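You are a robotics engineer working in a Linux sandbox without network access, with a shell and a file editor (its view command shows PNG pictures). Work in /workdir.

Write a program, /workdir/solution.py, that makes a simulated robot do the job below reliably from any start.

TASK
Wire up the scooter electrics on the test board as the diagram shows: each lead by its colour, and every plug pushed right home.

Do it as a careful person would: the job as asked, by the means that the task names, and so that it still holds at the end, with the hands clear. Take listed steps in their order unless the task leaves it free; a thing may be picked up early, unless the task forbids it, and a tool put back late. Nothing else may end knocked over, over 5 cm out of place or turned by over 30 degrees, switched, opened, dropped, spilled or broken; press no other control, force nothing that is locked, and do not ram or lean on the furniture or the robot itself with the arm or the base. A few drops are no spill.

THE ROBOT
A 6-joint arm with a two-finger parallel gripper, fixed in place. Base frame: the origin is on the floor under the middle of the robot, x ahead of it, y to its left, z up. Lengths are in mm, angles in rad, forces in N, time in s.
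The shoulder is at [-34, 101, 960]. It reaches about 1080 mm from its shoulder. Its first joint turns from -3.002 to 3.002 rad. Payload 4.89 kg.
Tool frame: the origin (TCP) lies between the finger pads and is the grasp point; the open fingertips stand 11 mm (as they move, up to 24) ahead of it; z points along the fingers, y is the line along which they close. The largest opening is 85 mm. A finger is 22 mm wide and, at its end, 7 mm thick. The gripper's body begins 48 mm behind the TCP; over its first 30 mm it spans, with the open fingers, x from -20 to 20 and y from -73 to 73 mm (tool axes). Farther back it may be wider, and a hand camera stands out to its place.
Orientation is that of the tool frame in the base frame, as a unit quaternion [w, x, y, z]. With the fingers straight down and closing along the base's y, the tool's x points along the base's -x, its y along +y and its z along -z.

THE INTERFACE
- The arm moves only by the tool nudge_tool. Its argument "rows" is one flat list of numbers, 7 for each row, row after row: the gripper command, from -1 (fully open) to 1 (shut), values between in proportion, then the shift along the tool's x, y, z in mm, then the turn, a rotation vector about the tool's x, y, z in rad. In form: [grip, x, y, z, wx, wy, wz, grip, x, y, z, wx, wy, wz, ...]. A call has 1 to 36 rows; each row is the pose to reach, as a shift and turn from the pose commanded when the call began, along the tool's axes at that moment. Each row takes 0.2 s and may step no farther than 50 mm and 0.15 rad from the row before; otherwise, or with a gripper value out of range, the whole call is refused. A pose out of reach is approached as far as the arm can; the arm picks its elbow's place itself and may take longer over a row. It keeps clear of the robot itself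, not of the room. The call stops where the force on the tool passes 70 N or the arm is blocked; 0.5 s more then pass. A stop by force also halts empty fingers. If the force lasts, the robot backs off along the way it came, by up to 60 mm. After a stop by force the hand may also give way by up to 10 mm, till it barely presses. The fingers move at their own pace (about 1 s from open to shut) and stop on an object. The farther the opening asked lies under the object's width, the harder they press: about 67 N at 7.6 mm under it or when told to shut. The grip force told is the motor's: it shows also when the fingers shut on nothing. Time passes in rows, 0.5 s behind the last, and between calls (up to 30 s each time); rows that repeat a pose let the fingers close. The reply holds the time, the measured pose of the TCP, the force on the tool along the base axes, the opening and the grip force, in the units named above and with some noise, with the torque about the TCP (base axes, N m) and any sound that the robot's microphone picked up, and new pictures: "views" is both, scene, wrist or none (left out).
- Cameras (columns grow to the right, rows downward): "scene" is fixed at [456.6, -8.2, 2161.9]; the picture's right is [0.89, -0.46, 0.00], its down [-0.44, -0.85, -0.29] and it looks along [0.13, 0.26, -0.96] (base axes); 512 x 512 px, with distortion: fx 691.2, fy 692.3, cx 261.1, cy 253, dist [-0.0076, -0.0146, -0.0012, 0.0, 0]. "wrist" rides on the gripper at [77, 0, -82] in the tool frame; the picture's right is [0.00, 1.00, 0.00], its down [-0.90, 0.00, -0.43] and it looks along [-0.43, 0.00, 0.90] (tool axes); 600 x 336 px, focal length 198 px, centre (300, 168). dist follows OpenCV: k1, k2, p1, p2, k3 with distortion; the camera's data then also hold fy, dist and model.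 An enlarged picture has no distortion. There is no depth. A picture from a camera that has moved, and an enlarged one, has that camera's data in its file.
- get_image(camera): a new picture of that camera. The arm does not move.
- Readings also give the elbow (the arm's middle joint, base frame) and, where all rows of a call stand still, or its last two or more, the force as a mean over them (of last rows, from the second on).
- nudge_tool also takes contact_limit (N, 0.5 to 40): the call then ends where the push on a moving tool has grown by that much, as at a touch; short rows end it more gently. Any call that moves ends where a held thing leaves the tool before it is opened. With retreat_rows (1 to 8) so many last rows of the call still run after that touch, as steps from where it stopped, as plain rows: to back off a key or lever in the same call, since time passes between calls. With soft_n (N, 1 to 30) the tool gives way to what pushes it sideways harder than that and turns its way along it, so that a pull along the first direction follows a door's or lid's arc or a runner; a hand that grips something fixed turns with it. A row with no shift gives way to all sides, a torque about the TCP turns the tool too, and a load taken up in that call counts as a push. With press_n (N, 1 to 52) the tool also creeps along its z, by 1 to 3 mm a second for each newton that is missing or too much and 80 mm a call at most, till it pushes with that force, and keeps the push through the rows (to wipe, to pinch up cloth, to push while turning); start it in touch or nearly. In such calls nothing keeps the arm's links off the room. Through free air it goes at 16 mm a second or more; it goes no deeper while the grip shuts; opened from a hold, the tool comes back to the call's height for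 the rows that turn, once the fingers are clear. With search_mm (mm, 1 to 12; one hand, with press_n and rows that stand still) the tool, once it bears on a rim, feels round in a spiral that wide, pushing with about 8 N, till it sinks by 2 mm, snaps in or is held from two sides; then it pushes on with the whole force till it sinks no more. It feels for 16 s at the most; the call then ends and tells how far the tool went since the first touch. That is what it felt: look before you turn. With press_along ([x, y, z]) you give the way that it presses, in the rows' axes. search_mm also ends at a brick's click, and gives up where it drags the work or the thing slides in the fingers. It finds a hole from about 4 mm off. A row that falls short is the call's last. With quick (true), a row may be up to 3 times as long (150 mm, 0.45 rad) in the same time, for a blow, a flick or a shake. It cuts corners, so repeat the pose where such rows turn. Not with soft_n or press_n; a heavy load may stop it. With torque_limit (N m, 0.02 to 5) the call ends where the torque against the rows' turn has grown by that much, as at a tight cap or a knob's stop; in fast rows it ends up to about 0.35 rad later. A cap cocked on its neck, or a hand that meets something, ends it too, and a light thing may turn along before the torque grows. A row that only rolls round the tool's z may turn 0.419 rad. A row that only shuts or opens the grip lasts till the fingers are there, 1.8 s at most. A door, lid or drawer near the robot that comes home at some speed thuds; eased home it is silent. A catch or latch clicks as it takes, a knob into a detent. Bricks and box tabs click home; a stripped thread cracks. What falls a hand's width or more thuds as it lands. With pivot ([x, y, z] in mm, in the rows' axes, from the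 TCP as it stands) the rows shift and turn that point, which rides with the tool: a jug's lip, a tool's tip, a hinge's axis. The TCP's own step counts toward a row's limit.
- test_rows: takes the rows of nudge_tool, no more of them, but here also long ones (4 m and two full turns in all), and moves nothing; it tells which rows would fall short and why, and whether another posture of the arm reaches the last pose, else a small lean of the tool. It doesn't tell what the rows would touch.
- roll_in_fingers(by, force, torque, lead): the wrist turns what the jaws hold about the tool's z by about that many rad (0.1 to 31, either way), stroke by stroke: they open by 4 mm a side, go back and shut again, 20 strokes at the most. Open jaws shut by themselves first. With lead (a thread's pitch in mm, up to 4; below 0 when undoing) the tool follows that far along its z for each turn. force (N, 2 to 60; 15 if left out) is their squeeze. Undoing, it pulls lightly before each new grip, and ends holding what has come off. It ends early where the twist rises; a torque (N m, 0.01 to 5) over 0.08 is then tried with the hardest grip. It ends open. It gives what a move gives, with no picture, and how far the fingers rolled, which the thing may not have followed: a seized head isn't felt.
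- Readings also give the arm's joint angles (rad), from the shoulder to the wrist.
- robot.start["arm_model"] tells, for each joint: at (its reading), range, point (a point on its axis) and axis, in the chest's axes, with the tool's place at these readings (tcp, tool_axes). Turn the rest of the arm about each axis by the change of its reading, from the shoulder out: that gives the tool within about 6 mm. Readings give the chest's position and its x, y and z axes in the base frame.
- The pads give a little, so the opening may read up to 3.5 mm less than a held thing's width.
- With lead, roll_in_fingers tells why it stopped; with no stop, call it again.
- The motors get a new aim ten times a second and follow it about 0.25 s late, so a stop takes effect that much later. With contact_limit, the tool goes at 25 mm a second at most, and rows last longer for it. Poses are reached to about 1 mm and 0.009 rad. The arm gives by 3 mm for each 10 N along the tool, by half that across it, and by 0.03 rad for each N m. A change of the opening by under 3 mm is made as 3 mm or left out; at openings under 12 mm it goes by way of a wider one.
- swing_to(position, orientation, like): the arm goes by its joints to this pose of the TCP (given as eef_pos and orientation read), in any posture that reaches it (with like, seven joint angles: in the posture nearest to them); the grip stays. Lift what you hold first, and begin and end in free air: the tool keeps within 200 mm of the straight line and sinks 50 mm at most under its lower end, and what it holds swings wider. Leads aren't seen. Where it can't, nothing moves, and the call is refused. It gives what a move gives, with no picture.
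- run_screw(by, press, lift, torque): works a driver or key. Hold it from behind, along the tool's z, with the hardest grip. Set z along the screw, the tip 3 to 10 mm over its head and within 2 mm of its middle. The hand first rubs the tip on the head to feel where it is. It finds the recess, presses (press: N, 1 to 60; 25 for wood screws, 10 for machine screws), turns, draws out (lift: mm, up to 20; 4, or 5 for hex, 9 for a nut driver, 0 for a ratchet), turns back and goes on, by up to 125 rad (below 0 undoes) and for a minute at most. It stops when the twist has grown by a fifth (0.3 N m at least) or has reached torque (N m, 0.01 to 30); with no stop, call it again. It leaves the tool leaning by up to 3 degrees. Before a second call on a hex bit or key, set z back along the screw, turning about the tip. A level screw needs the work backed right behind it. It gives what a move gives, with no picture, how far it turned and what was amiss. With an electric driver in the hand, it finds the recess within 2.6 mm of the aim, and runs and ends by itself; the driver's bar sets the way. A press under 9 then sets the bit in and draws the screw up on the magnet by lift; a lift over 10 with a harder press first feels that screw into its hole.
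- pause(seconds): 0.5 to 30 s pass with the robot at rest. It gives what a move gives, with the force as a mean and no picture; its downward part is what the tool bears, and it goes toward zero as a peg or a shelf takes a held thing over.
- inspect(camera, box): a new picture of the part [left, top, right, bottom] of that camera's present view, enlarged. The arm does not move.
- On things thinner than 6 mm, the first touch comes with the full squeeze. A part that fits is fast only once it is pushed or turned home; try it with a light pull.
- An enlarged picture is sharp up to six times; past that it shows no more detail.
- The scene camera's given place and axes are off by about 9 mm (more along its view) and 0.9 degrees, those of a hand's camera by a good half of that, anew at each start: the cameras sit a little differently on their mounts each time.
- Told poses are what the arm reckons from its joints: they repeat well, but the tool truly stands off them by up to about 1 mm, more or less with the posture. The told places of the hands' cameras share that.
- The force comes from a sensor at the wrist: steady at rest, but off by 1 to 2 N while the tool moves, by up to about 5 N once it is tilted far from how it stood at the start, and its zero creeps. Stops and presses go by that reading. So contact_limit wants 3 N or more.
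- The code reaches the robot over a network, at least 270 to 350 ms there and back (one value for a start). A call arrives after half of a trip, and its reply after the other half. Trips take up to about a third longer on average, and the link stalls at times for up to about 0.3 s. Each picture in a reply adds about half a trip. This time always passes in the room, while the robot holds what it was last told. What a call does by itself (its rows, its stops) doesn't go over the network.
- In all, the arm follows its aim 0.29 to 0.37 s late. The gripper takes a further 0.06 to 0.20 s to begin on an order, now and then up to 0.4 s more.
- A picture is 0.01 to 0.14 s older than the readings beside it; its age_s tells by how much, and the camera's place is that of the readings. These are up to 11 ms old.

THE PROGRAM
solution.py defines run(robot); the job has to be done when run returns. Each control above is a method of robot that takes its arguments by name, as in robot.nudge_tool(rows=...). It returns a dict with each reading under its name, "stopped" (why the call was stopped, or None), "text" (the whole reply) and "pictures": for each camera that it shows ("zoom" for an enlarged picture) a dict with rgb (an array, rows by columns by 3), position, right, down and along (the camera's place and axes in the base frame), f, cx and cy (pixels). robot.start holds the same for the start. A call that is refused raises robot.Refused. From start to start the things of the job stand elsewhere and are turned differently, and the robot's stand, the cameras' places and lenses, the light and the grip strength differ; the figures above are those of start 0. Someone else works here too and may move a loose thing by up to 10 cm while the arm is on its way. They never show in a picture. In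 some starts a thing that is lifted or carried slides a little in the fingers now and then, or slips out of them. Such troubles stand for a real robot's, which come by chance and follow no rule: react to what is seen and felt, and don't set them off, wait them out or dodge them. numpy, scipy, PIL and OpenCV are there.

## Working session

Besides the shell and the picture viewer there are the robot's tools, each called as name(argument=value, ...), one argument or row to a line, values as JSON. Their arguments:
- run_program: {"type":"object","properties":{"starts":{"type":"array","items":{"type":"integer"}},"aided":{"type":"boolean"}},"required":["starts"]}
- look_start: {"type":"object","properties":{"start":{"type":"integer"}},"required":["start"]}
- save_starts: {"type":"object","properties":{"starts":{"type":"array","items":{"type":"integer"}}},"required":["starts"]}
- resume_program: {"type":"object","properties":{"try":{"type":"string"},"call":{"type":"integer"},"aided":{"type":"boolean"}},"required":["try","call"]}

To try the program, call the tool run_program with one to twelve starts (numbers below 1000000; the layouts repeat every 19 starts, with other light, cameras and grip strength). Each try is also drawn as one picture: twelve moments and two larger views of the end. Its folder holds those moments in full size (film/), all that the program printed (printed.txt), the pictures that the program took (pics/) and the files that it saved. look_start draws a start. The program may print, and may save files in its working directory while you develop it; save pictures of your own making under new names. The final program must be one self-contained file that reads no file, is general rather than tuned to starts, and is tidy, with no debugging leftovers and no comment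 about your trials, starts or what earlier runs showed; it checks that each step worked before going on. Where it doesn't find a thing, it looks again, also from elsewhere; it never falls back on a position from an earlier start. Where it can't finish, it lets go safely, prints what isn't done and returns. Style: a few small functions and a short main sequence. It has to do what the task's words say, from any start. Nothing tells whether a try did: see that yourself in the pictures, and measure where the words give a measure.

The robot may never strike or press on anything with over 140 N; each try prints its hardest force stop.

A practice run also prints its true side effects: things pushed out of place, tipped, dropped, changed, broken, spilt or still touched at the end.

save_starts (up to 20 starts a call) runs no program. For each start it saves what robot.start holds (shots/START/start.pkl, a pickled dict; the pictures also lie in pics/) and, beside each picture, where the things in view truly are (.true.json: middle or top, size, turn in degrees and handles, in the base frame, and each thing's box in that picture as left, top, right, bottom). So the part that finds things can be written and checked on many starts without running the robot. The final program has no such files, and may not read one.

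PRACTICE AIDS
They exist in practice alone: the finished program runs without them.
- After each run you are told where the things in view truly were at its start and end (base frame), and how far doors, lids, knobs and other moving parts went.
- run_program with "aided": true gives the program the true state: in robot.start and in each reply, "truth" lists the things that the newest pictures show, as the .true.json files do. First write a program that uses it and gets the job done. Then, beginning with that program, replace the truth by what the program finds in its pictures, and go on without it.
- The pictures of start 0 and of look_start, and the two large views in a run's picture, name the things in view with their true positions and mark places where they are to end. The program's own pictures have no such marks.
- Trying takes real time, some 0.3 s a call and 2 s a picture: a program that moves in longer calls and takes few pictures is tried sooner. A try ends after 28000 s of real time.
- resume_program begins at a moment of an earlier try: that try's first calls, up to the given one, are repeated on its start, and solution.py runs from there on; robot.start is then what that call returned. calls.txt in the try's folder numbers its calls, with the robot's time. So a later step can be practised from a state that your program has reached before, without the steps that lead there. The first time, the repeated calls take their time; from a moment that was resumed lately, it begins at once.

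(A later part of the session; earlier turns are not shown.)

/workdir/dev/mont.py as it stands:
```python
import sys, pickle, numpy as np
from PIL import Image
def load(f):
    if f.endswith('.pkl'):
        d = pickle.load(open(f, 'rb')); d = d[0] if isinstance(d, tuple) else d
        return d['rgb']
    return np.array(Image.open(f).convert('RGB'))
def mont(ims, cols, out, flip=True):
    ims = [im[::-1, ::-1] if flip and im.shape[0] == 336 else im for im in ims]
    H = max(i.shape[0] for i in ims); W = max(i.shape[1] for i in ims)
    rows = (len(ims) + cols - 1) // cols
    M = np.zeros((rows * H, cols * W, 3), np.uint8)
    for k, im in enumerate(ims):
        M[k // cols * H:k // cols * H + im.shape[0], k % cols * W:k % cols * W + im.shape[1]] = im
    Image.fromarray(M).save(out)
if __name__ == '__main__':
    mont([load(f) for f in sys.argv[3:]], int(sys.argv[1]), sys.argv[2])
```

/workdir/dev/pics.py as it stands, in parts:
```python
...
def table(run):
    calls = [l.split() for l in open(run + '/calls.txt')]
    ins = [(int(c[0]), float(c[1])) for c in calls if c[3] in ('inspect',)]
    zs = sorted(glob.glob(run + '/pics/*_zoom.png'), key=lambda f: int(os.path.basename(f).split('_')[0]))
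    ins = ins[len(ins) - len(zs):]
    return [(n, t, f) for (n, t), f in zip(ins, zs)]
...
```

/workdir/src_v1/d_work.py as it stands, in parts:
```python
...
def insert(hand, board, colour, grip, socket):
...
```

```bash
cd /workdir; cat src/d_work.py
```

```text
# ---------------------------------------------------------------- planning

# seated: sockets that are done; freed: leads known to lie under no other; holds: where cords were taken.
Job = namedtuple("Job", "hand board wiring seated freed holds troubles")
GRIP_BACK = 2.5  # the fingers' middle lies this far behind the plug's
CARRY_HEIGHT, CARRY_DEPTH, TRAVEL_HEIGHT = 58.0, -85.0, 170.0
LOOP_DEPTH, CLEAR_DEPTH = -165.0, -195.0  # plugged-in leads hang out so far; clear of them and of the edge
STATIONS = (40, 200, 370, 540, 700)  # places along the board from which the table is looked over
SNAG = 7.0  # a pull that means a cord is caught


def home(board, socket):
    return Plug(board.at(SOCKETS[socket], -PLUG_FACE, SOCKET_HEIGHT), direction(board.heading))


def open_sockets(job, colour):
    return [socket for socket in job.wiring[colour] if socket not in job.seated]


def anchors(job, colour):
    return [home(job.board, socket).centre for socket in job.wiring[colour] if socket in job.seated]


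def span_middle(job, colour):
    return SOCKETS[list(job.wiring[colour])].mean()


def grip_pose(plug, lean):
    """Where the tool stands to grip a plug low and by its middle."""
    heading = heading_of(plug.axis)
    reach = FINGER_LENGTH + (FINGER_HALF_WIDTH * np.sin(lean) - PLUG_RADIUS + 0.6) / np.cos(lean)
    return Pose(plug.centre - GRIP_BACK * plug.axis - reach * tool_axes(heading, lean)[:, 2], heading, lean)


def fits(job, pose):
    """Whether the arm can take a pose, with the hand clear of the board."""
    along, depth, height = job.board.local(pose.position + HAND_CORNERS @ tool_axes(*pose[1:]).T).T
    hits = (along > -75) & (along < 795) & (depth > np.where(height < 15, -13, -3)) & (height < 140)
    cramped = np.linalg.norm((pose.position - job.hand.shoulder)[:2]) < ARM_FOLDED
    return not (hits.any() or cramped) and job.hand.reaches(pose) and abs(job.hand.wrist_angle(pose)) < WRIST_RANGE


def lean_for(job, plug, socket):
    """The least lean with which the hand can both take a plug and set it in a socket, or None."""
    return next((lean for lean in np.arange(LEAN, 0.52, 0.05) if fits(job, grip_pose(plug, lean))
                 and job.hand.reaches(grip_pose(home(job.board, socket), lean))), None)


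def under_loop(job, colour, point):
    """Whether a point lies where another lead hangs from its sockets."""
    along, depth, _ = job.board.local(point)
    spans = [SOCKETS[list(ends)] for other, ends in job.wiring.items()
             if other != colour and job.seated.issuperset(ends)]
    return any(np.hypot((along - span.mean()) / (np.ptp(span) / 2 + 20), depth / LOOP_DEPTH) < 1 for span in spans)


def next_end(job, colour, plugs, trailing):
    """A plug and its socket. The end that leads on the way goes first, so that the cord stays untwisted."""
    sockets = open_sockets(job, colour)
    plugs = sorted(plugs, key=lambda plug: job.board.local(plug.centre)[0])
    rightwards = SOCKETS[sockets].mean() > np.mean([job.board.local(plug.centre)[0] for plug in plugs])
    side = -1 if rightwards != trailing else 0
    return plugs[side], sockets[side]


def free_spot(job, colour, views, sockets, lag=0.0):
    """A pose on clear table for the plugs of some sockets, laid down by a hand that is a lag behind them."""
    board, middle, pair = job.board, SOCKETS[sockets].mean(), len(sockets) == 2
    spread, stagger = (55, 2 * lag - CORD_LENGTH) if pair else (0, 0)
    masks = [others(view, colour) for view in views]
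    patch = np.meshgrid(np.arange(-35 - spread, 36 + spread, 4.0), np.arange(-45 - stagger, 36, 3.0))

    def cost(spot):
        frame, grasp = Frame(spot.centre, heading_of(spot.axis)), spot.centre - lag * spot.axis
        landings = [Plug(frame.at(aside, -back), spot.axis) for aside in {-spread, spread} for back in {0, stagger}]
        along, depth, _ = board.local(np.array([plug.centre for plug in landings])).T
        if (board.local(grasp)[1] < BENCH_FRONT - 25 or along.min() < -220 or depth.min() < -210 or depth.max() > -50
                or any(np.linalg.norm(grasp - anchor) + 25 * abs(wrap(heading_of(grasp - anchor) - frame.heading))
                       > CORD_LENGTH - lag - 10 for anchor in anchors(job, colour))):
            return np.inf
        clutter = np.min([view.sample(mask, frame.at(*patch), 0.3) for view, mask in zip(views, masks)], 0).mean()
        unfit = any(lean_for(job, plug, sockets[0]) is None for plug in landings)
        covered = any(under_loop(job, colour, plug.centre) for plug in landings)
        way = np.linalg.norm(spot.centre - board.at(middle, -110))
        turn = abs(wrap(frame.heading - board.heading))
        return 30 * clutter + 10 * unfit + covered / 2 + way / 400 + (0.4 if pair else 0.1) * turn

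    spot = min((Plug(board.at(along, depth, PLUG_RADIUS), direction(board.heading + turn))
                for along in np.r_[middle, np.arange(max(middle - 300, -160), middle + 300, 20)]
                for depth in (-100, -80, -120, -150, -180) for turn in (0, -0.75, 0.75, -1.5, 1.5)), key=cost)
    log("  spot", show(board, spot), round(cost(spot), 2))
    return spot


# ---------------------------------------------------------------- looking for leads

def fly_to(job, pose):
    """Goes to a pose high over the table, first rising clear of the board and of the robot itself."""
    hand = job.hand
    along, depth, height = job.board.local(hand.position)
    clear = job.board.at(along, max(depth, CLEAR_DEPTH), max(height, TRAVEL_HEIGHT))
    if not hand.move(hand.shifted(clear - hand.position), pose):
        hand.move(pose)


def overview(job, along):
    target = job.board.at(along, -160)
    fly_to(job, job.hand.vantage(target, job.board.heading, 0.1, 330, 0.2))
    return job.hand.look(target, 1.5)


def table_grey(job):
    view = overview(job, 200)
    grid = table_grid(job.board, job.board.at(200, -130), 250, 100, 0, 4)
    return np.median(view.sample(view.picture["rgb"], grid).reshape(-1, 3), 0)


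def find_plugs(job, colour):
    """Looks along the table until it has seen a lead's loose plugs from near: the views and the plugs."""
    board, wanted, views, plugs = job.board, len(open_sockets(job, colour)), [], []
    for along in sorted(STATIONS, key=lambda along: abs(along - span_middle(job, colour))):
        views.append(overview(job, along))
        plugs += [plug for plug in spot_plugs(views[-1], colour, board, board.at(along, -150), 330, 160)
                  if abs(np.clip(board.local(plug.centre)[0], STATIONS[0], STATIONS[-1]) - along) < 150
                  and all(np.linalg.norm(plug.centre - known.centre) > 20 for known in plugs)]
        if len(plugs) >= wanted:
            break
    log(colour, open_sockets(job, colour), [show(board, plug)[[0, 1, 3]].round() for plug in plugs], "t", job.hand.reply["t"])
    return views, plugs[:wanted]


def look_down(job, point, heading):
    fly_to(job, job.hand.vantage(point, heading, 0.0, 270, 0.05))
    return job.hand.look(point, 2.5)


def crowded(job, view, colour, plug):
    """Whether a cord crosses over a plug, or a plugged-in one is in the fingers' way down to it."""
    frame = Frame(plug.centre, heading_of(plug.axis))
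    aside, along = np.meshgrid(np.arange(-20, 20.1, 1.0), np.arange(-17, 10, 1.0))
    fixed = others(view, colour, [other for other in job.wiring if anchors(job, other)])
    hanging = np.mean([view.sample(fixed, frame.at(aside, along - 0.2 * up, up)) for up in (-3, 12, 27)])
    beside = view.sample(view.mask(colour), frame.at(aside, along))[np.abs(aside) > 11].mean()
    over = view.sample(others(view, colour), frame.at(aside, along + 4))[np.abs(aside) < 4].mean()
    log("  crowding", np.round([100 * hanging, 100 * beside, 100 * over]))
    return hanging > 0.03 or beside > 0.15 or over > 0.05


def examine(job, colour, plug, socket, insist):
    """Measures a loose plug from above and from behind, and makes sure that the fingers have room."""
    hand = job.hand
    heading = job.board.heading if lean_for(job, plug, socket) is None else heading_of(plug.axis)
    above = look_down(job, plug.centre, heading)
    plugs = spot_plugs(above, colour, job.board, plug.centre, 45, 45, 1.0)
    if not plugs:
        raise Failed("the plug is not where it was seen")
    centre, axis = min(plugs, key=lambda seen: np.linalg.norm(seen.centre - plug.centre))
    plug, _ = max((fit_plug([above], colour, Plug(centre, way), [5, 5, 0.3, 0.3, 0.01]) for way in (axis, -axis)),
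                  key=lambda fit: fit[1])
    lean = lean_for(job, plug, socket)
    if lean is None or crowded(job, above, colour, plug) and not insist:
        raise Failed("the fingers cannot get at the plug")
    pose = grip_pose(plug, lean)
    hand.move(pose._replace(position=pose.position + 75 * UP - 35 * plug.axis))
    behind = hand.look(plug.centre - 10 * plug.axis, 2.8)
    plug, share = fit_plug([above, behind], colour, plug, [5, 5, 5, 0.3, 0.1])
    log("  plug", show(job.board, plug), round(share, 2), "lean", round(lean, 2))
    if share < 0.65:
        raise Failed("the plug has moved")
    return plug


def plug_at(job, colour, socket):
    """The plug of a colour that stands in a socket, however deep, or None."""
    hand, goal = job.hand, home(job.board, socket)
    fly_to(job, hand.vantage(goal.centre, job.board.heading, 0.1, 230, 0.1))
    view = hand.look(goal.centre, 4)
    plug, share = max((fit_plug([view], colour, Plug(goal.centre - out * goal.axis, goal.axis), [1, 4, 0.3, 0.1, 0.05])
                       for out in (0, 5)), key=lambda fit: fit[1])
    log(" socket", socket, (job.board.axes @ (plug.centre - goal.centre)).round(1), show(job.board, plug)[3:], round(share, 2))
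    return plug if share > 0.5 else None


# ---------------------------------------------------------------- handling plugs

def come_down(hand, pose, opening, least, most):
    """Lowers the open fingers gently round something and shuts them, to a gap between least and most."""
    hand.gap = opening
    hand.move(pose._replace(position=pose.position + 45 * UP))
    hand.move(pose, step=5, limit=5)
    log("  down", (hand.position - pose.position).round(1))
    if np.linalg.norm(hand.position - pose.position) > 4.5:
        raise Failed("the fingers met something on their way down")
    if not least < hand.grip(SHUT) < most:
        raise Failed(f"the fingers shut to {hand.reply['finger_gap']} mm")


def pick(job, plug, socket):
    """Grips a plug and returns its pose in the tool's frame."""
    hand = job.hand
    sunk = max(PLUG_RADIUS - job.board.local(plug.centre)[2], 0)
    plug = Plug(plug.centre + sunk * UP, plug.axis if abs(plug.axis[2]) > 0.1 else direction(heading_of(plug.axis)))
    lean = lean_for(job, plug, socket)
    if lean is None:
        raise Failed("the fingers cannot get at the plug")
    come_down(hand, grip_pose(plug, lean), AJAR, 11.5, 14)
    return Plug((plug.centre - hand.position) @ hand.axes, plug.axis @ hand.axes)


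def held(hand, grip):
    return Plug(hand.position + hand.axes @ grip.centre, hand.axes @ grip.axis)


def holding(grip, centre, heading):
    """The pose in which a held plug lies level with its middle at a point."""
    _, y, z = grip.axis
    heading, lean = heading - np.arcsin(y), np.arctan2(z, -grip.axis[0])
    return Pose(centre - tool_axes(heading, lean) @ grip.centre, heading, lean)


def still_holds(hand):
    if hand.reply["finger_gap"] < 11:
        raise Failed("the plug slipped out of the fingers")


def set_down(job, grip, spot):
    """Lays the held plug on the table."""
    hand = job.hand
    hand.move(holding(grip, spot.centre + (CARRY_HEIGHT - PLUG_RADIUS) * UP, heading_of(spot.axis)),
              step=20, limit=2 * SNAG)
    hand.move(hand.shifted((PLUG_RADIUS - job.board.local(held(hand, grip).centre)[2]) * UP), step=5, limit=5)


def carry(job, grip, socket):
    """Brings the held plug in line with a socket; where its cord catches, lays it back."""
    hand, board, start = job.hand, job.board, held(job.hand, grip)
    along, depth, _ = board.local(start.centre)
    goal = home(board, socket)
    free = hand.move(holding(grip, board.at(along, min(depth, -45), CARRY_HEIGHT), heading_of(start.axis)),
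                     holding(grip, board.at(SOCKETS[socket], CARRY_DEPTH, CARRY_HEIGHT), board.heading),
                     holding(grip, goal.centre - 22 * goal.axis, board.heading), step=20, limit=SNAG)
    still_holds(hand)
    if not free:
        set_down(job, grip, start)
        raise Failed("the cord caught on something")


def check_grip(job, colour, grip):
    """Measures how the plug sits in the fingers; None if it has slid too far to be put in."""
    hand, plug = job.hand, held(job.hand, grip)
    view = hand.look(plug.centre + 5 * plug.axis, 4.2)
    seen, share = max((fit_plug([view], colour, Plug(plug.centre, direction(heading_of(plug.axis), tilt)),
                                [3, 2.5, 0.8, 0.015, 0.15], held=True) for tilt in (0, -0.25, 0.25)),
                      key=lambda fit: fit[1])
    log("  in hand", Frame(plug.centre, heading_of(plug.axis)).local(seen.centre).round(1), show(job.board, seen)[3:], round(share, 2))
    grip = Plug((seen.centre - hand.position) @ hand.axes, seen.axis @ hand.axes)
    slid = abs((seen.centre - plug.centre) @ plug.axis)
    return grip if share > 0.55 and slid < 4 and 0.1 < holding(grip, seen.centre, 0).lean < 0.6 else None


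def start_pin(job, grip, socket):
    """Sets the held plug's pin gently in a socket; returns how far the plug is still short of home."""
    hand, goal = job.hand, home(job.board, socket)
    hand.heard = ""
    hand.move(holding(grip, goal.centre - 14 * goal.axis, job.board.heading), step=4)
    hand.move(holding(grip, goal.centre - 4 * goal.axis, job.board.heading), step=1.5, limit=12)
    log("   at", state(job, grip, goal))
    still_holds(hand)
    if (goal.centre - held(hand, grip).centre) @ goal.axis > PIN_STARTED:
        hand.feel_for_hole(goal.axis)
        hand.ease_off(goal.axis)
        log("  felt", state(job, grip, goal))
    return (goal.centre - held(hand, grip).centre) @ goal.axis


def push_home(hand, way, short):
    """Pushes a plug that is so far short of home ever harder; True once it is heard to snap in."""
    end, gap = hand.position @ way + short, hand.reply["finger_gap"]
    for force in (28, 40, 52):
        hand.move(hand.shifted((max(short, 0) + GIVE * force + 1) * way), step=1.5,
                  limit=force if force <= 40 else None)
        hand.ease_off(way)
        short = end - hand.position @ way
        log("  push", force, round(short, 1), hand.heard[7:], hand.reply["finger_gap"] if abs(hand.reply["finger_gap"] - 12.85) > 0.2 else "")
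        if "snap" in hand.heard or hand.reply["finger_gap"] < gap - 3:
            break
    return "snap" in hand.heard


def let_go(job):
    """Opens the fingers and draws them back."""
    hand = job.hand
    if hand.gap == SHUT:
        hand.grip(AJAR)
    if job.board.local(hand.position)[2] < 100:
        back = -hand.axes[:, 2]
        hand.move(hand.shifted(15 * back), hand.shifted(40 * back), hand.shifted(85 * back), step=25)


def press_in_place(job, colour, socket):
    """Looks at a socket, and pushes a plug that stands out of it home by its shoulder; True if one is home."""
    hand, goal = job.hand, home(job.board, socket)
    for pushes_left in (2, 1, 0):
        plug = plug_at(job, colour, socket)
        if plug is None:
            return False
        short = (goal.centre - plug.centre) @ goal.axis
        if short < PLUG_PLAY:
            return True
        if pushes_left:
            neck = Plug(plug.centre - (PLUG_FACE + FINGER_HALF_WIDTH) * goal.axis, goal.axis)
            come_down(hand, grip_pose(neck, lean_for(job, neck, socket) or LEAN), AJAR, 3, 11)
            hand.heard = ""
            push_home(hand, goal.axis, short + 2)
            let_go(job)
    raise Failed("the plug does not go right home")


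def plug_in(job, colour, views, plug, socket):
    """Takes a loose plug and pushes it home in a socket."""
    hand, way = job.hand, direction(job.board.heading)
    first_grip = pick(job, plug, socket)
    carry(job, first_grip, socket)
    job.freed.add(colour)
    grip = check_grip(job, colour, first_grip)
    short = np.inf if grip is None else start_pin(job, grip, socket)
    if short > PIN_STARTED:
        still_holds(hand)
        hand.move(hand.shifted(-30 * way), step=5)
        set_down(job, first_grip, free_spot(job, colour, views, [socket]))
        raise Failed("the pin did not go in")
    snapped = push_home(hand, way, short)
    let_go(job)
    if not (snapped or press_in_place(job, colour, socket)):
        raise Failed("the plug did not stay in")


# ---------------------------------------------------------------- handling cords

def choose_hold(job, colour, cord, ends):
    """Where to take a cord: by its middle, or close behind the plug if its other end is plugged in."""
    points, headings, clearness = cord
    nearest = np.linalg.norm(points[:, None] - ends, axis=-1).min(1)
    overhang = BENCH_FRONT - job.board.local(points)[:, 1]
    tried = sum(np.linalg.norm(points - hold, axis=1) < 12 for hold in job.holds)
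    costs = np.abs(nearest - (50 if anchors(job, colour) else 170)) - 50 * np.minimum(clearness, 0.75)
    for k in np.argsort(costs + 35 * (np.abs(overhang - 8) < 14) + 25 * tried + 300 * (nearest < 38)):
        for heading in sorted(headings[k] + np.array([0, np.pi]), key=lambda h: abs(wrap(h - job.board.heading))):
            for lean in (0.0, 0.25, 0.5):
                height = 0.5 + FINGER_HALF_WIDTH * np.sin(lean) - 14 * (overhang[k] > 22)
                tips = points[k] + (height - CORD_RADIUS) * UP
                pose = Pose(tips - FINGER_LENGTH * tool_axes(heading, lean)[:, 2], heading, lean)
                if fits(job, pose):
                    return points[k], pose
    raise Failed("the cord is out of the hand's reach")


def find_hold(job, colour, views, plugs):
    """Looks ever closer for a hold on a cord: its place, the hand's pose and the way to the nearest loose end."""
    board = job.board
    cord = spot_cord(views, colour, board, board.at(SOCKETS[-1] / 2, -180), 620, 180)
    behind = (anchors(job, colour) or [board.at(SOCKETS[-1] / 2, -1e5)])[0]
    ends = [plug.centre for plug in plugs] or [max(cord[0], key=lambda point: np.linalg.norm(point - behind))]
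    point, pose = choose_hold(job, colour, cord, ends)
    for reach in (85, 25):
        cord = spot_cord([look_down(job, point, board.heading)], colour, board, point, reach, reach)
        point, pose = choose_hold(job, colour, cord, ends)
    return point, pose, min(ends - point, key=np.linalg.norm)


def tow(job, colour, views, plugs, insist):
    """Lifts a lead by its cord until its loose plugs hang free, and trails them on to clear table."""
    hand, board, pair = job.hand, job.board, not anchors(job, colour)
    point, pose, ahead = find_hold(job, colour, views, plugs)
    lag = max(CORD_LENGTH + 10 - np.linalg.norm(ahead), 150) if pair else min(np.linalg.norm(ahead), 90)
    if lag > 200 and not insist:
        raise Failed("the cord's middle is not free")
    spot = free_spot(job, colour, views, open_sockets(job, colour), lag)
    heading = pose.heading + wrap(heading_of(spot.axis) - heading_of(ahead))
    if pair:
        heading = min(heading_of(spot.axis) + np.array([-np.pi, np.pi]) / 2,
                      key=lambda h: abs(wrap(h - pose.heading)) + 2 * abs(wrap(h - board.heading)))
    log("  tow", board.local(point).round(), "lag", round(lag), "turn", round(wrap(heading - pose.heading), 2))
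    job.holds.append(point)
    come_down(hand, pose, NARROW, 0.5, 4.5)
    tip = spot.centre + 30 * spot.axis + (FINGER_LENGTH - PLUG_RADIUS + 5) * UP
    arc = [Pose(tip + (lag + 30) * direction(heading_of(-spot.axis), angle), heading, pose.lean)
           for angle in np.linspace(np.pi / 2, 0, 7)]
    lifted = board.at(board.local(point)[0], CLEAR_DEPTH, lag + 85) if pair else arc[0].position
    if not hand.move(hand.stretched(pose._replace(position=lifted)), step=20, limit=SNAG):
        hand.move(pose, step=20, limit=SNAG)
        raise Failed("the cord caught on something")
    job.freed.add(colour)
    hand.move(hand.stretched(arc[0]._replace(position=arc[0].position + 30 * pair * UP)), step=25)
    if not hand.move(*map(hand.stretched, arc), step=20):
        hand.move(hand.shifted((arc[-1].position - hand.position) * UP), step=20, limit=SNAG)


# ---------------------------------------------------------------- the job

@contextmanager
def carefully(job):
    """Runs a step that may fail, and leaves the hand empty and clear after it."""
    try:
        yield
    except (Failed, job.hand.robot.Refused) as trouble:
        log("  FAILED", trouble)
        job.troubles.append(str(trouble))
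    let_go(job)


def advance(job, colour, attempt):
    """Plugs in one end of a lead, or lays the lead where that can be done.

    After setbacks it takes the other end or lays the lead elsewhere, and in the end is less choosy."""
    views, plugs = find_plugs(job, colour)
    for socket in open_sockets(job, colour) if len(plugs) < len(open_sockets(job, colour)) else []:
        if press_in_place(job, colour, socket):
            job.seated.add(socket)
            return
    insist = attempt > 5
    covered = colour not in job.freed and any(under_loop(job, colour, plug.centre) for plug in plugs)
    if not plugs or attempt % 3 == 2 or covered and not insist:
        tow(job, colour, views, plugs, insist)
    else:
        plug, socket = next_end(job, colour, plugs, trailing=attempt > 3 and attempt % 3 == 1)
        plug_in(job, colour, views, examine(job, colour, plug, socket, insist), socket)
        job.seated.add(socket)


def wire_one_end(job, colour):
    """Gets one more plug of a lead home; False if many attempts fail."""
    done = len(job.seated)
    for attempt in range(14):
        with carefully(job):
            advance(job, colour, attempt)
        if len(job.seated) > done:
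            return True
    return False


def check_sockets(job):
    """Goes over the sockets that count as done, and strikes off those whose plug is not right home."""
    colours = {socket: colour for colour, ends in job.wiring.items() for socket in ends}
    for socket in sorted(job.seated):
        job.seated.remove(socket)
        with carefully(job):
            if press_in_place(job, colours[socket], socket):
                job.seated.add(socket)


def wire_board(job):
    """Wires the leads from the middle of the board outwards, and goes over what is left."""
    for _ in range(3):
        for colour in sorted(job.wiring, key=lambda colour: abs(span_middle(job, colour) - SOCKETS[-1] / 2)):
            while open_sockets(job, colour) and wire_one_end(job, colour):
                pass
        check_sockets(job)
        if len(job.seated) == len(SOCKETS):
            break


def run(robot):
    hand = Hand(robot)
    try:
        job = Job(hand, find_board(hand), {}, set(), set(), [], [])
        hand.grey = table_grey(job)
        job.wiring.update(read_diagram(hand, job.board))
        wire_board(job)
        overview(job, SOCKETS[-1] / 2)
    except (Failed, robot.Refused) as trouble:
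        print(f"Not done: {trouble}.")
        return
    left = [colour for colour in job.wiring if open_sockets(job, colour)]
    print(f"Not done: {', '.join(left)}; {job.troubles[-1:]}" if left else "All six leads are plugged in.")
```

```bash
cd /workdir; cat src/c_plug.py; cat dev/runlib.py; cat dev/pics.py; cat dev/tr.sh; cat dev/debug.py
```

```text
# ---------------------------------------------------------------- seeing leads

# Patterns of (weight, from, to along the thing, from, to beside its axis).
PLUG_PATTERN = ((1.0, -13, 13, 0, 5), (0.3, -27, -17, 0, 2.5), (-0.4, 19, 28, 0, 6),
                (-0.5, -14, 14, 11, 15), (-0.2, -28, -20, 6.5, 10))
CORD_PATTERN = ((1.0, -10, 10, 0, 1.5), (-5.0, -14, 14, 4.4, 17))
FINGER_PATTERN = ((1.0, -15, 15, 0, 17),)


def match(mask, pattern, turns, step):
    """How well a mask seen from above fits a pattern, for each turn and place."""
    x, y = np.meshgrid(*[np.arange(-33, 33.1, step)] * 2)
    scores = []
    for turn in turns:
        along, aside = x * np.cos(turn) + y * np.sin(turn), np.abs(y * np.cos(turn) - x * np.sin(turn))
        areas = [(weight, (along >= a) & (along <= b) & (aside >= c) & (aside <= d)) for weight, a, b, c, d in pattern]
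        scores.append(cv2.filter2D(mask, -1, sum(weight * area / area.sum() for weight, area in areas)))
    return np.array(scores)


def table_grid(board, middle, half_width, half_depth, height, step):
    along, depth, _ = board.local(middle)
    return Frame(board.at(along, depth, height), board.heading).grid(half_width, half_depth, step)


def others(view, colour, among=COLOURS):
    """1 where a lead of another colour shows."""
    return np.max([view.mask(other) * (other != colour) for other in {colour, *among}], 0)


def spot_plugs(view, colour, board, middle, half_width, half_depth, step=1.5):
    """The plugs of a colour that lie on the table around a point, the clearest first."""
    grid = table_grid(board, middle, half_width, half_depth, PLUG_RADIUS, step)
    depth, turns = board.local(grid)[..., 1], np.radians(np.arange(0, 360, 10))
    disc = cv2.getStructuringElement(cv2.MORPH_ELLIPSE, (int(8 / step) | 1,) * 2)
    mask = cv2.morphologyEx(view.sample(view.mask(colour), grid) * (depth < 0), cv2.MORPH_CLOSE, disc)
    thick = step * ndimage.distance_transform_edt(mask > 0.5) > PLUG_RADIUS - 1.3
    scores = match(mask, PLUG_PATTERN, turns, step)
    best, plugs = scores.max(0) - 0.25 * ~ndimage.binary_dilation(thick, iterations=int(9 / step)), []
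    while best.max() > 0.75:
        row, column = np.unravel_index(best.argmax(), best.shape)
        plug = Plug(grid[row, column], direction(board.heading - np.pi / 2 + turns[scores[:, row, column].argmax()]))
        offset = grid - plug.centre
        best[(np.abs(offset @ plug.axis + 7) < 38) & (np.abs(np.cross(offset, plug.axis)[..., 2]) < 11)] = 0
        plugs += [plug] if BENCH_FRONT + 10 < depth[row, column] < -16 else []
    return plugs


def spot_cord(views, colour, board, middle, half_width, half_depth, step=1.5):
    """Points of a cord with room for a finger on each side, its headings there and how clear they are."""
    grid = table_grid(board, middle, half_width, half_depth, CORD_RADIUS, step)
    turns = np.radians(np.arange(0, 180, 10))
    scores = np.max([match(view.sample(view.mask(colour), grid), CORD_PATTERN, turns, step)
                     - 6 * match(view.sample(others(view, colour), grid), FINGER_PATTERN, turns, step)
                     for view in views], 0)
    best = scores.max(0)
    found = (best > 0.4) & (best == ndimage.maximum_filter(best, 3)) & (board.local(grid)[..., 1] < -30)
    if not found.any():
        raise Failed("the cord is nowhere free to take")
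    return grid[found], board.heading - np.pi / 2 + turns[scores.argmax(0)[found]], best[found]


def outline(view, plug, held):
    """Points on a plug's edges in a view, with outward normals. The fingers hide a held plug's sides."""
    rings = [(13.7, 6.4, angle) for angle in (8, 22, 36, 50)]
    rings += [(-14, 6.45, angle) for angle in ((20, 35, 48, 60) if held else (90, 105, 120))]
    rings += [(-22, 3.2, 90), (-23.5, 3.0, 90), (-24, 2.95, 110), (-24, 2.95, 125)]
    rings += [] if held else [(along, 6.4, 90) for along in (-12, -6, -2, 2, 6, 11)]
    along, radius, angle = np.array(rings + [(t, r, -a) for t, r, a in rings]).T[..., None]
    cos, sin = np.cos(np.radians(angle)), np.sin(np.radians(angle))
    sight = unit(plug.centre - view.eye)
    side, slant = unit(np.cross(plug.axis, sight)), plug.axis @ sight
    top = np.copysign(1, slant) * np.cross(plug.axis, side)
    points = plug.centre + along * plug.axis + radius * (cos * top + sin * side)
    return points, unit(cos * np.cross(sight, side) + max(abs(slant), 0.05) * sin * side)


def fit_plug(views, colour, guess, slack, held=False):
    """The pose near a guess that best fits a plug's edges, and the share of the edges that it finds.

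    slack says how far off the guess may well be: sideways, lengthways, in height, heading and tilt."""
    frame = Frame(guess.centre, heading_of(guess.axis))

    def posed(x):
        return Plug(frame.at(*x[:3]), direction(frame.heading + x[3], np.arcsin(guess.axis[2]) + x[4]))

    def misses(x, edges):
        return np.concatenate([np.where(seen, ((outline(view, posed(x), held)[0] - view.eye) * normals).sum(1), 9)
                               for view, normals, seen in edges])

    def errors(x, edges, scale):
        return np.r_[np.arctan(misses(x, edges) / scale), x / slack]

    x, tints = np.zeros(5), [view.tint(colour) for view in views]
    for reach in (4.0, 3.0, 2.0, 1.2, 0.8):
        edges = []
        for view, tint in zip(views, tints):
            points, normals = outline(view, posed(x), held)
            offsets, heights = find_edges(view, tint, points, normals, reach)
            rays = unit(points + offsets[:, None] * normals - view.eye)
            edges.append((view, unit(normals - rays * (normals * rays).sum(1, keepdims=True)), heights > 0.05))
        x = least_squares(errors, x, args=(edges, reach / 2.5), x_scale=slack).x
    return posed(x), np.mean(np.abs(misses(x, edges)) < 0.5)
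from off import *
import glob, json
def load_run(run):
    txt=open(run+'/log.txt' if glob.glob(run+'/log.txt') else run+'/printed.txt').read(); n=int(run.split('start')[1])
    l=[l for l in txt.splitlines() if l.startswith('survey')][-1]
    nums=[float(x) for x in re.findall(r'-?\d+\.?\d*(?:e-?\d+)?',l)]
    origin,heading,mount=nums[2:5],nums[5],nums[6:-1]
    mount=(mount+[0,0,0])[:6]
    T=pics.table(run); g=next(c for c,t,f in T if abs(json.load(open(f[:-4]+'.json'))['f']-297)<6)
    job,view=setup(run,n,origin,heading,mount,g)
    return job,view,T,txt
def tool_of(pic):
    C=np.column_stack([pic['right'],pic['down'],pic['along']]); a=CAMERA_SLANT
    L=np.array([[0,1,0],[-np.cos(a),0,-np.sin(a)],[-np.sin(a),0,np.cos(a)]]).T
    R=C@L.T; return pic['position']-R@CAMERA,R
def zoom_of(f): return json.load(open(f[:-4]+'.json'))['f']/198.3
def held_views(run):
    job,view,T,txt=load_run(run); b=job.board; out=[]
    for c,t,f in T:
        if abs(zoom_of(f)-4.5)<0.15:
            v=view(c); p,R=tool_of(v.picture)
            al=b.local(p)[0]; s=np.abs(SOCKETS-al).argmin(); col=next(k for k,e in WIRING.items() if s in e)
            out.append((c,v,col,Plug(home(b,s).centre-22*direction(b.heading),direction(b.heading)),b))
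    return out
"""python3 dev/pics.py RUN COLS out.png call call ...   (call numbers of inspect calls; a-b for a time range with t prefix)"""
import sys, glob, os, cv2, numpy as np, json
sys.path.insert(0, 'dev')
from mont import load
from PIL import Image
def table(run):
    calls = [l.split() for l in open(run + '/calls.txt')]
    ins = [(int(c[0]), float(c[1])) for c in calls if c[3] in ('inspect',)]
    zs = sorted(glob.glob(run + '/pics/*_zoom.png'), key=lambda f: int(os.path.basename(f).split('_')[0]))
    ins = ins[len(ins) - len(zs):]
    return [(n, t, f) for (n, t), f in zip(ins, zs)]
def picture(f):
    d = json.load(open(f[:-4] + '.json')); d = {k: (np.array(v) if isinstance(v, list) else v) for k, v in d.items()}
    d['rgb'] = load(f); return d
if __name__ == '__main__':
    run, cols, out = sys.argv[1], int(sys.argv[2]), sys.argv[3]
    T = table(run); sel = []
    for a in sys.argv[4:]:
        if a[0] == 't':
            lo, hi = map(float, a[1:].split('-')); sel += [r for r in T if lo <= r[1] <= hi]
        else: sel += [r for r in T if r[0] == int(a)]
    ims = []
    for n, t, f in sel:
        im = load(f); im = np.ascontiguousarray(im[::-1, ::-1]) if im.shape[0] == 336 else im
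        im = cv2.resize(im, (600, 336)) if im.shape[0] != 336 else im
        cv2.putText(im, f'{n} {t:.0f}s', (4, 16), 0, 0.55, (0, 255, 255), 2); ims.append(im)
    rows = (len(ims) + cols - 1) // cols
    M = np.zeros((rows * 336, cols * 600, 3), np.uint8)
    for k, im in enumerate(ims): M[k // cols * 336:k // cols * 336 + 336, k % cols * 600:k % cols * 600 + 600] = im
    s = float(os.environ.get('S', 1))
    if s != 1: M = cv2.resize(M, None, fx=s, fy=s, interpolation=cv2.INTER_AREA)
    Image.fromarray(M).save(out); print(len(ims))
#!/bin/sh
# trouble log: run colour nlines
awk -v c="$2" '/^[a-z]/{on=($1==c)} on' $1/log.txt | grep -v 'force on the tool changed\|crowding .0. 0. 0..' | sed 's/  */ /g; s/\[ /[/g; s/ \]/]/g; s/\.\([] ,]\)/\1/g; s/ lean 0.2$//' | cut -c1-110 | awk '/^[a-z]/{printf "\n"} {printf "%s |", $0}' | cut -c1-${4:-700} | head -${3:-6}; echo


LOG = []


def log(*a):
    LOG.append(" ".join(str(v).replace("array", "").replace("\n", "") for v in a))
    open("log.txt", "a").write(LOG[-1] + "\n")


def show(board, plug):
    return np.r_[board.local(plug.centre), np.degrees([wrap(heading_of(plug.axis) - board.heading), np.arcsin(plug.axis[2])])].round(1)


def state(job, grip, goal):
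    hand = job.hand
    return f'{(job.board.axes @ (held(hand, grip).centre - goal.centre)).round(1)} {(job.board.axes @ hand.reply["contact_force"]).round()} {hand.heard[7:]} {hand.reply["finger_gap"] if hand.reply["finger_gap"] != 12.9 else ""}'


np.set_printoptions(suppress=True)
```

```bash
cd /workdir; grep -n -A22 "^blue" runs/015_start5/log.txt | cut -c1-170 | head -70; echo ------; grep -n -A22 "^green" runs/015_start28/log.txt | cut -c1-170 | head -70
```

```text
20:blue [5, 8] [([ 500., -115.,  -30.]), ([ 562., -152.,  -30.])] t 125.9
21-  crowding [0. 0. 0.]
22-  plug [ 498.7 -118.2    6.3  -30.5   -3.5] 1.0 lean 0.2
23-  down [-0.3 -0.   0.2]
24-  in hand [ 1.  -1.1  0.3] [-0.3 -6.6] 0.79
25-   at [-0.2 -6.2 -0.6] [ 2. -6.  1.]  12.8
26-  push 28 -0.3 snap 
27:blue [8] [([ 538., -151.,  -80.])] t 167.9
28-  crowding [0. 0. 0.]
29-  plug [ 538.3 -152.1    6.2  -83.1   -3.9] 1.0 lean 0.2
30-  down [ 0.3  0.3 -0.2]
31-  in hand [ 0.4 -0.4  0.1] [-0.6 -8.8] 0.79
32-   at [-0.3 -6.2 -2.2] [-1. -6. -4.]  12.8
33-    stop stopped in row 10: the force on the tool changed by as much as was asked; the commanded pose now lies on the row's line, as far along as the tool got
34-  push 28 3.7  
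35-    stop stopped in row 12: the force on the tool changed by as much as was asked; the commanded pose now lies on the row's line, as far along as the tool got
36-  push 40 0.5  
37-  push 52 -1.8  
38- socket 8 [-0.1 -2.6 -0.1] [-0.4  2.7] 1.0
39-  down [ 0.1 -0.1 -1.1]
40-  FAILED the fingers shut to 0.0 mm
41:blue [8] [] t 240.3
42- socket 8 [ 0.4 -2.6 -0.1] [1.  2.7] 1.0
43-  down [-0.3 -0.1 -0.3]
44-  FAILED the fingers shut to 0.0 mm
45:blue [8] [] t 276.0
46- socket 8 [ 0.6 -3.  -0.1] [1.6 2.9] 1.0
47-  down [ 0.3 -0.  -0.2]
48-  FAILED the fingers shut to 0.0 mm
49:blue [8] [] t 312.6
50- socket 8 [ 0.6 -2.8 -0.1] [2.1 2.9] 1.0
51-  down [ 0.3 -0.4 -0.6]
52-  FAILED the fingers shut to 0.0 mm
53:blue [8] [] t 348.1
54- socket 8 [ 0.8 -3.1 -0.1] [2.2 3. ] 1.0
55-  down [-0.3 -0.3  0. ]
56-  FAILED the fingers shut to 0.0 mm
57:blue [8] [] t 383.4
58- socket 8 [ 0.8 -3.  -0.1] [2.1 2.8] 1.0
59-  down [ 0.2  0.5 -0.1]
60-  FAILED the fingers shut to 0.0 mm
61:blue [8] [] t 418.6
62- socket 8 [ 0.8 -3.  -0.1] [1.9 2.9] 1.0
63-  down [-0.1 -0.4 -0.4]
64-  FAILED the fingers shut to 0.0 mm
65:blue [8] [] t 455.8
66- socket 8 [ 0.6 -2.8 -0.1] [2.  2.5] 1.0
67-  down [ 0.1 -0.1 -0.4]
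68-  FAILED the fingers shut to 0.0 mm
69:blue [8] [] t 489.2
70- socket 8 [ 0.7 -3.1 -0.1] [2.  2.8] 1.0
71-  down [ 0.5 -0.6 -0.4]
72-  FAILED the fingers shut to 0.0 mm
73:blue [8] [] t 525.9
74- socket 8 [ 1.  -2.8 -0.1] [2.3 2.6] 1.0
75-  down [-0.1 -0.1  0.3]
76-  FAILED the fingers shut to 0.0 mm
77:blue [8] [] t 560.4
78- socket 8 [ 0.8 -3.  -0.1] [2.2 2.7] 1.0
79-  down [-0.3  0.7 -0.3]
80-  FAILED the fingers shut to 0.0 mm
81:blue [8] [] t 594.4
82- socket 8 [ 0.4 -3.  -0.1] [1.9 3. ] 1.0
83-  down [-0.3 -0.2 -0.5]
84-  FAILED the fingers shut to 0.0 mm
85:blue [8] [] t 628.5
86- socket 8 [ 0.6 -3.2 -0.1] [1.9 2.5] 1.0
87-  down [-0.   0.  -0.3]
88-  FAILED the fingers shut to 0.0 mm
89:blue [8] [] t 663.6
------
50:green [7, 10] [([ 626., -158.,  -20.]), ([ 692., -184.,  -20.])] t 275.5
51-  crowding [0. 0. 0.]
52-  plug [ 624.5 -160.6    6.7  -20.9   -4. ] 1.0 lean 0.2
53-  down [ 0.  -0.1  0.2]
54-  in hand [0.8 1.  0.2] [-0.1 -9. ] 0.71
55-   at [ 0.4 -6.6 -1.9] [ 1. -8. -3.]  12.7
56-    stop stopped in row 9: the force on the tool changed by as much as was asked; the commanded pose now lies on the row's line, as far along as the tool got
57-  push 28 4.3  
58-    stop stopped in row 11: the force on the tool changed by as much as was asked; the commanded pose now lies on the row's line, as far along as the tool got
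59-  push 40 3.0  
60-  push 52 -0.4  
61- socket 7 [-0.1 -4.3 -0.1] [0.1 3.1] 0.85
62-  down [0.9 0.2 0.4]
63-  FAILED the fingers shut to 0.0 mm
64:green [7, 10] [([ 676., -176.,  -90.])] t 347.2
65- socket 7 [ 0.5 -4.8 -0.1] [1.6 4.1] 0.74
66-  down [ 0.3 -0.1 -0.5]
67-  FAILED the fingers shut to 0.0 mm
68:green [7, 10] [([ 676., -178.,  -90.])] t 376.4
69- socket 7 [ 0.3 -4.7 -0.1] [1.7 5.4] 0.79
70-  down [ 0.8  0.4 -0.1]
71-  FAILED the fingers shut to 0.0 mm
72:green [7, 10] [([ 676., -176.,  -90.])] t 408.5
73- socket 7 [ 0.5 -4.8 -0.1] [1.8 5.1] 0.76
74-  down [0.3 0.2 0.1]
75-  FAILED the fingers shut to 0.0 mm
76:green [7, 10] [([ 676., -176.,  -90.])] t 439.7
77- socket 7 [ 0.4 -5.3 -0.1] [2.2 4.3] 0.82
78-  down [-0.1  0.4 -0.1]
79-  FAILED the fingers shut to 0.0 mm
80:green [7, 10] [([ 676., -176.,  -90.])] t 470.9
81- socket 7 [ 0.4 -5.3 -0.1] [1.2 4. ] 0.74
82-  down [0.6 0.2 0.7]
83-  FAILED the fingers shut to 0.0 mm
84:green [7, 10] [([ 678., -176.,  -90.])] t 502.1
85- socket 7 [ 0.6 -5.2 -0.1] [1.6 5. ] 0.76
86-  down [0.4 0.3 0.5]
87-  FAILED the fingers shut to 0.0 mm
88:green [7, 10] [([ 676., -176.,  -90.])] t 533.4
89- socket 7 [ 0.8 -5.3 -0.1] [1.9 4.3] 0.79
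90-  down [ 0.4 -0.8 -0.2]
91-  FAILED the fingers shut to 0.0 mm
92:green [7, 10] [([ 676., -176.,  -90.])] t 564.3
93- socket 7 [ 0.8 -5.4 -0.1] [2.5 4.5] 0.68
94-  down [-0.   0.4 -0.3]
95-  FAILED the fingers shut to 0.0 mm
96:green [7, 10] [([ 676., -176.,  -90.])] t 594.4
97- socket 7 [ 0.8 -5.6 -0.1] [2.5 4.7] 0.76
98-  down [-0.3 -0.3 -0.2]
99-  FAILED the fingers shut to 0.0 mm
100:green [7, 10] [([ 676., -176.,  -90.])] t 625.4
101- socket 7 [ 0.8 -5.7 -0.1] [3. 5.] 0.82
102-  down [-0.5  0.  -0.2]
103-  FAILED the fingers shut to 0.0 mm
104:green [7, 10] [([ 676., -176.,  -90.])] t 657.5
105- socket 7 [ 0.8 -5.8 -0.1] [2.2 5.1] 0.79
106-  down [ 0.4  0.4 -0.2]
107-  FAILED the fingers shut to 0.0 mm
108:green [7, 10] [([ 676., -176.,  -90.])] t 689.5
109- socket 7 [ 0.8 -5.8 -0.1] [2.5 6. ] 0.82
110-  down [ 0.  -0.3 -0.4]
111-  FAILED the fingers shut to 0.0 mm
112:green [7, 10] [([ 676., -176.,  -90.])] t 720.6
113- socket 7 [ 0.8 -6.1 -0.1] [2.6 4.6] 0.74
114-  down [0.4 0.1 0.5]
115-  FAILED the fingers shut to 0.0 mm
116-purple [9, 11] [([471., -68., -10.]), ([402., -42., -10.])] t 742.3
117-  spot [ 657.5 -100.     6.5    0.     0. ] 0.03
118-  tow [ 390. -195.    2.] lag 155 turn 0.52
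119-  down [-0.6 -0.3  0.6]
```

```bash
cd /workdir; python3 dev/pics.py runs/015_start5 2 tmp/m.png t140-245; python3 - <<'E'
import sys; sys.path.insert(0,'dev'); import pics, json
for n,t,f in pics.table('runs/015_start5'):
    if 120<t<280: print(n,t,round(json.load(open(f[:-4]+'.json'))['f']/198.3,1))
E
awk '$2>185 && $2<245' runs/015_start5/calls.txt | cut -c1-150
```

```text
12
62 123.4 1.5
64 126.2 1.5
66 129.2 2.5
68 131.6 2.8
73 149.6 4.2
81 164.7 1.5
83 168.2 1.5
85 172.5 2.5
87 175.8 2.8
92 189.8 4.2
102 210.8 4.0
109 223.9 1.5
111 226.8 1.5
113 230.4 1.5
115 235.5 1.5
117 240.8 1.5
119 245.1 4.0
126 259.0 1.5
128 262.5 1.5
130 266.9 1.5
132 271.4 1.5
134 276.3 1.5
91 189.5 s nudge_tool
92 189.8 s inspect
93 191.5 s nudge_tool
94 193.9 s nudge_tool
95 196.7 s nudge_tool
96 199.9 s nudge_tool
97 203.2 s nudge_tool
98 205.1 s nudge_tool
99 207.1 s nudge_tool
100 208.8 s nudge_tool
101 210.4 s nudge_tool
102 210.8 s inspect
103 212.6 s nudge_tool
104 215.6 s nudge_tool
105 217.6 s nudge_tool
106 219.8 s nudge_tool
107 221.5 s nudge_tool
108 223.6 s nudge_tool
109 223.9 s inspect
110 226.5 s nudge_tool
111 226.8 s inspect
112 230.0 s nudge_tool
113 230.4 s inspect
114 235.2 s nudge_tool
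115 235.5 s inspect
116 240.3 s nudge_tool
117 240.8 s inspect
118 244.8 s nudge_tool
```

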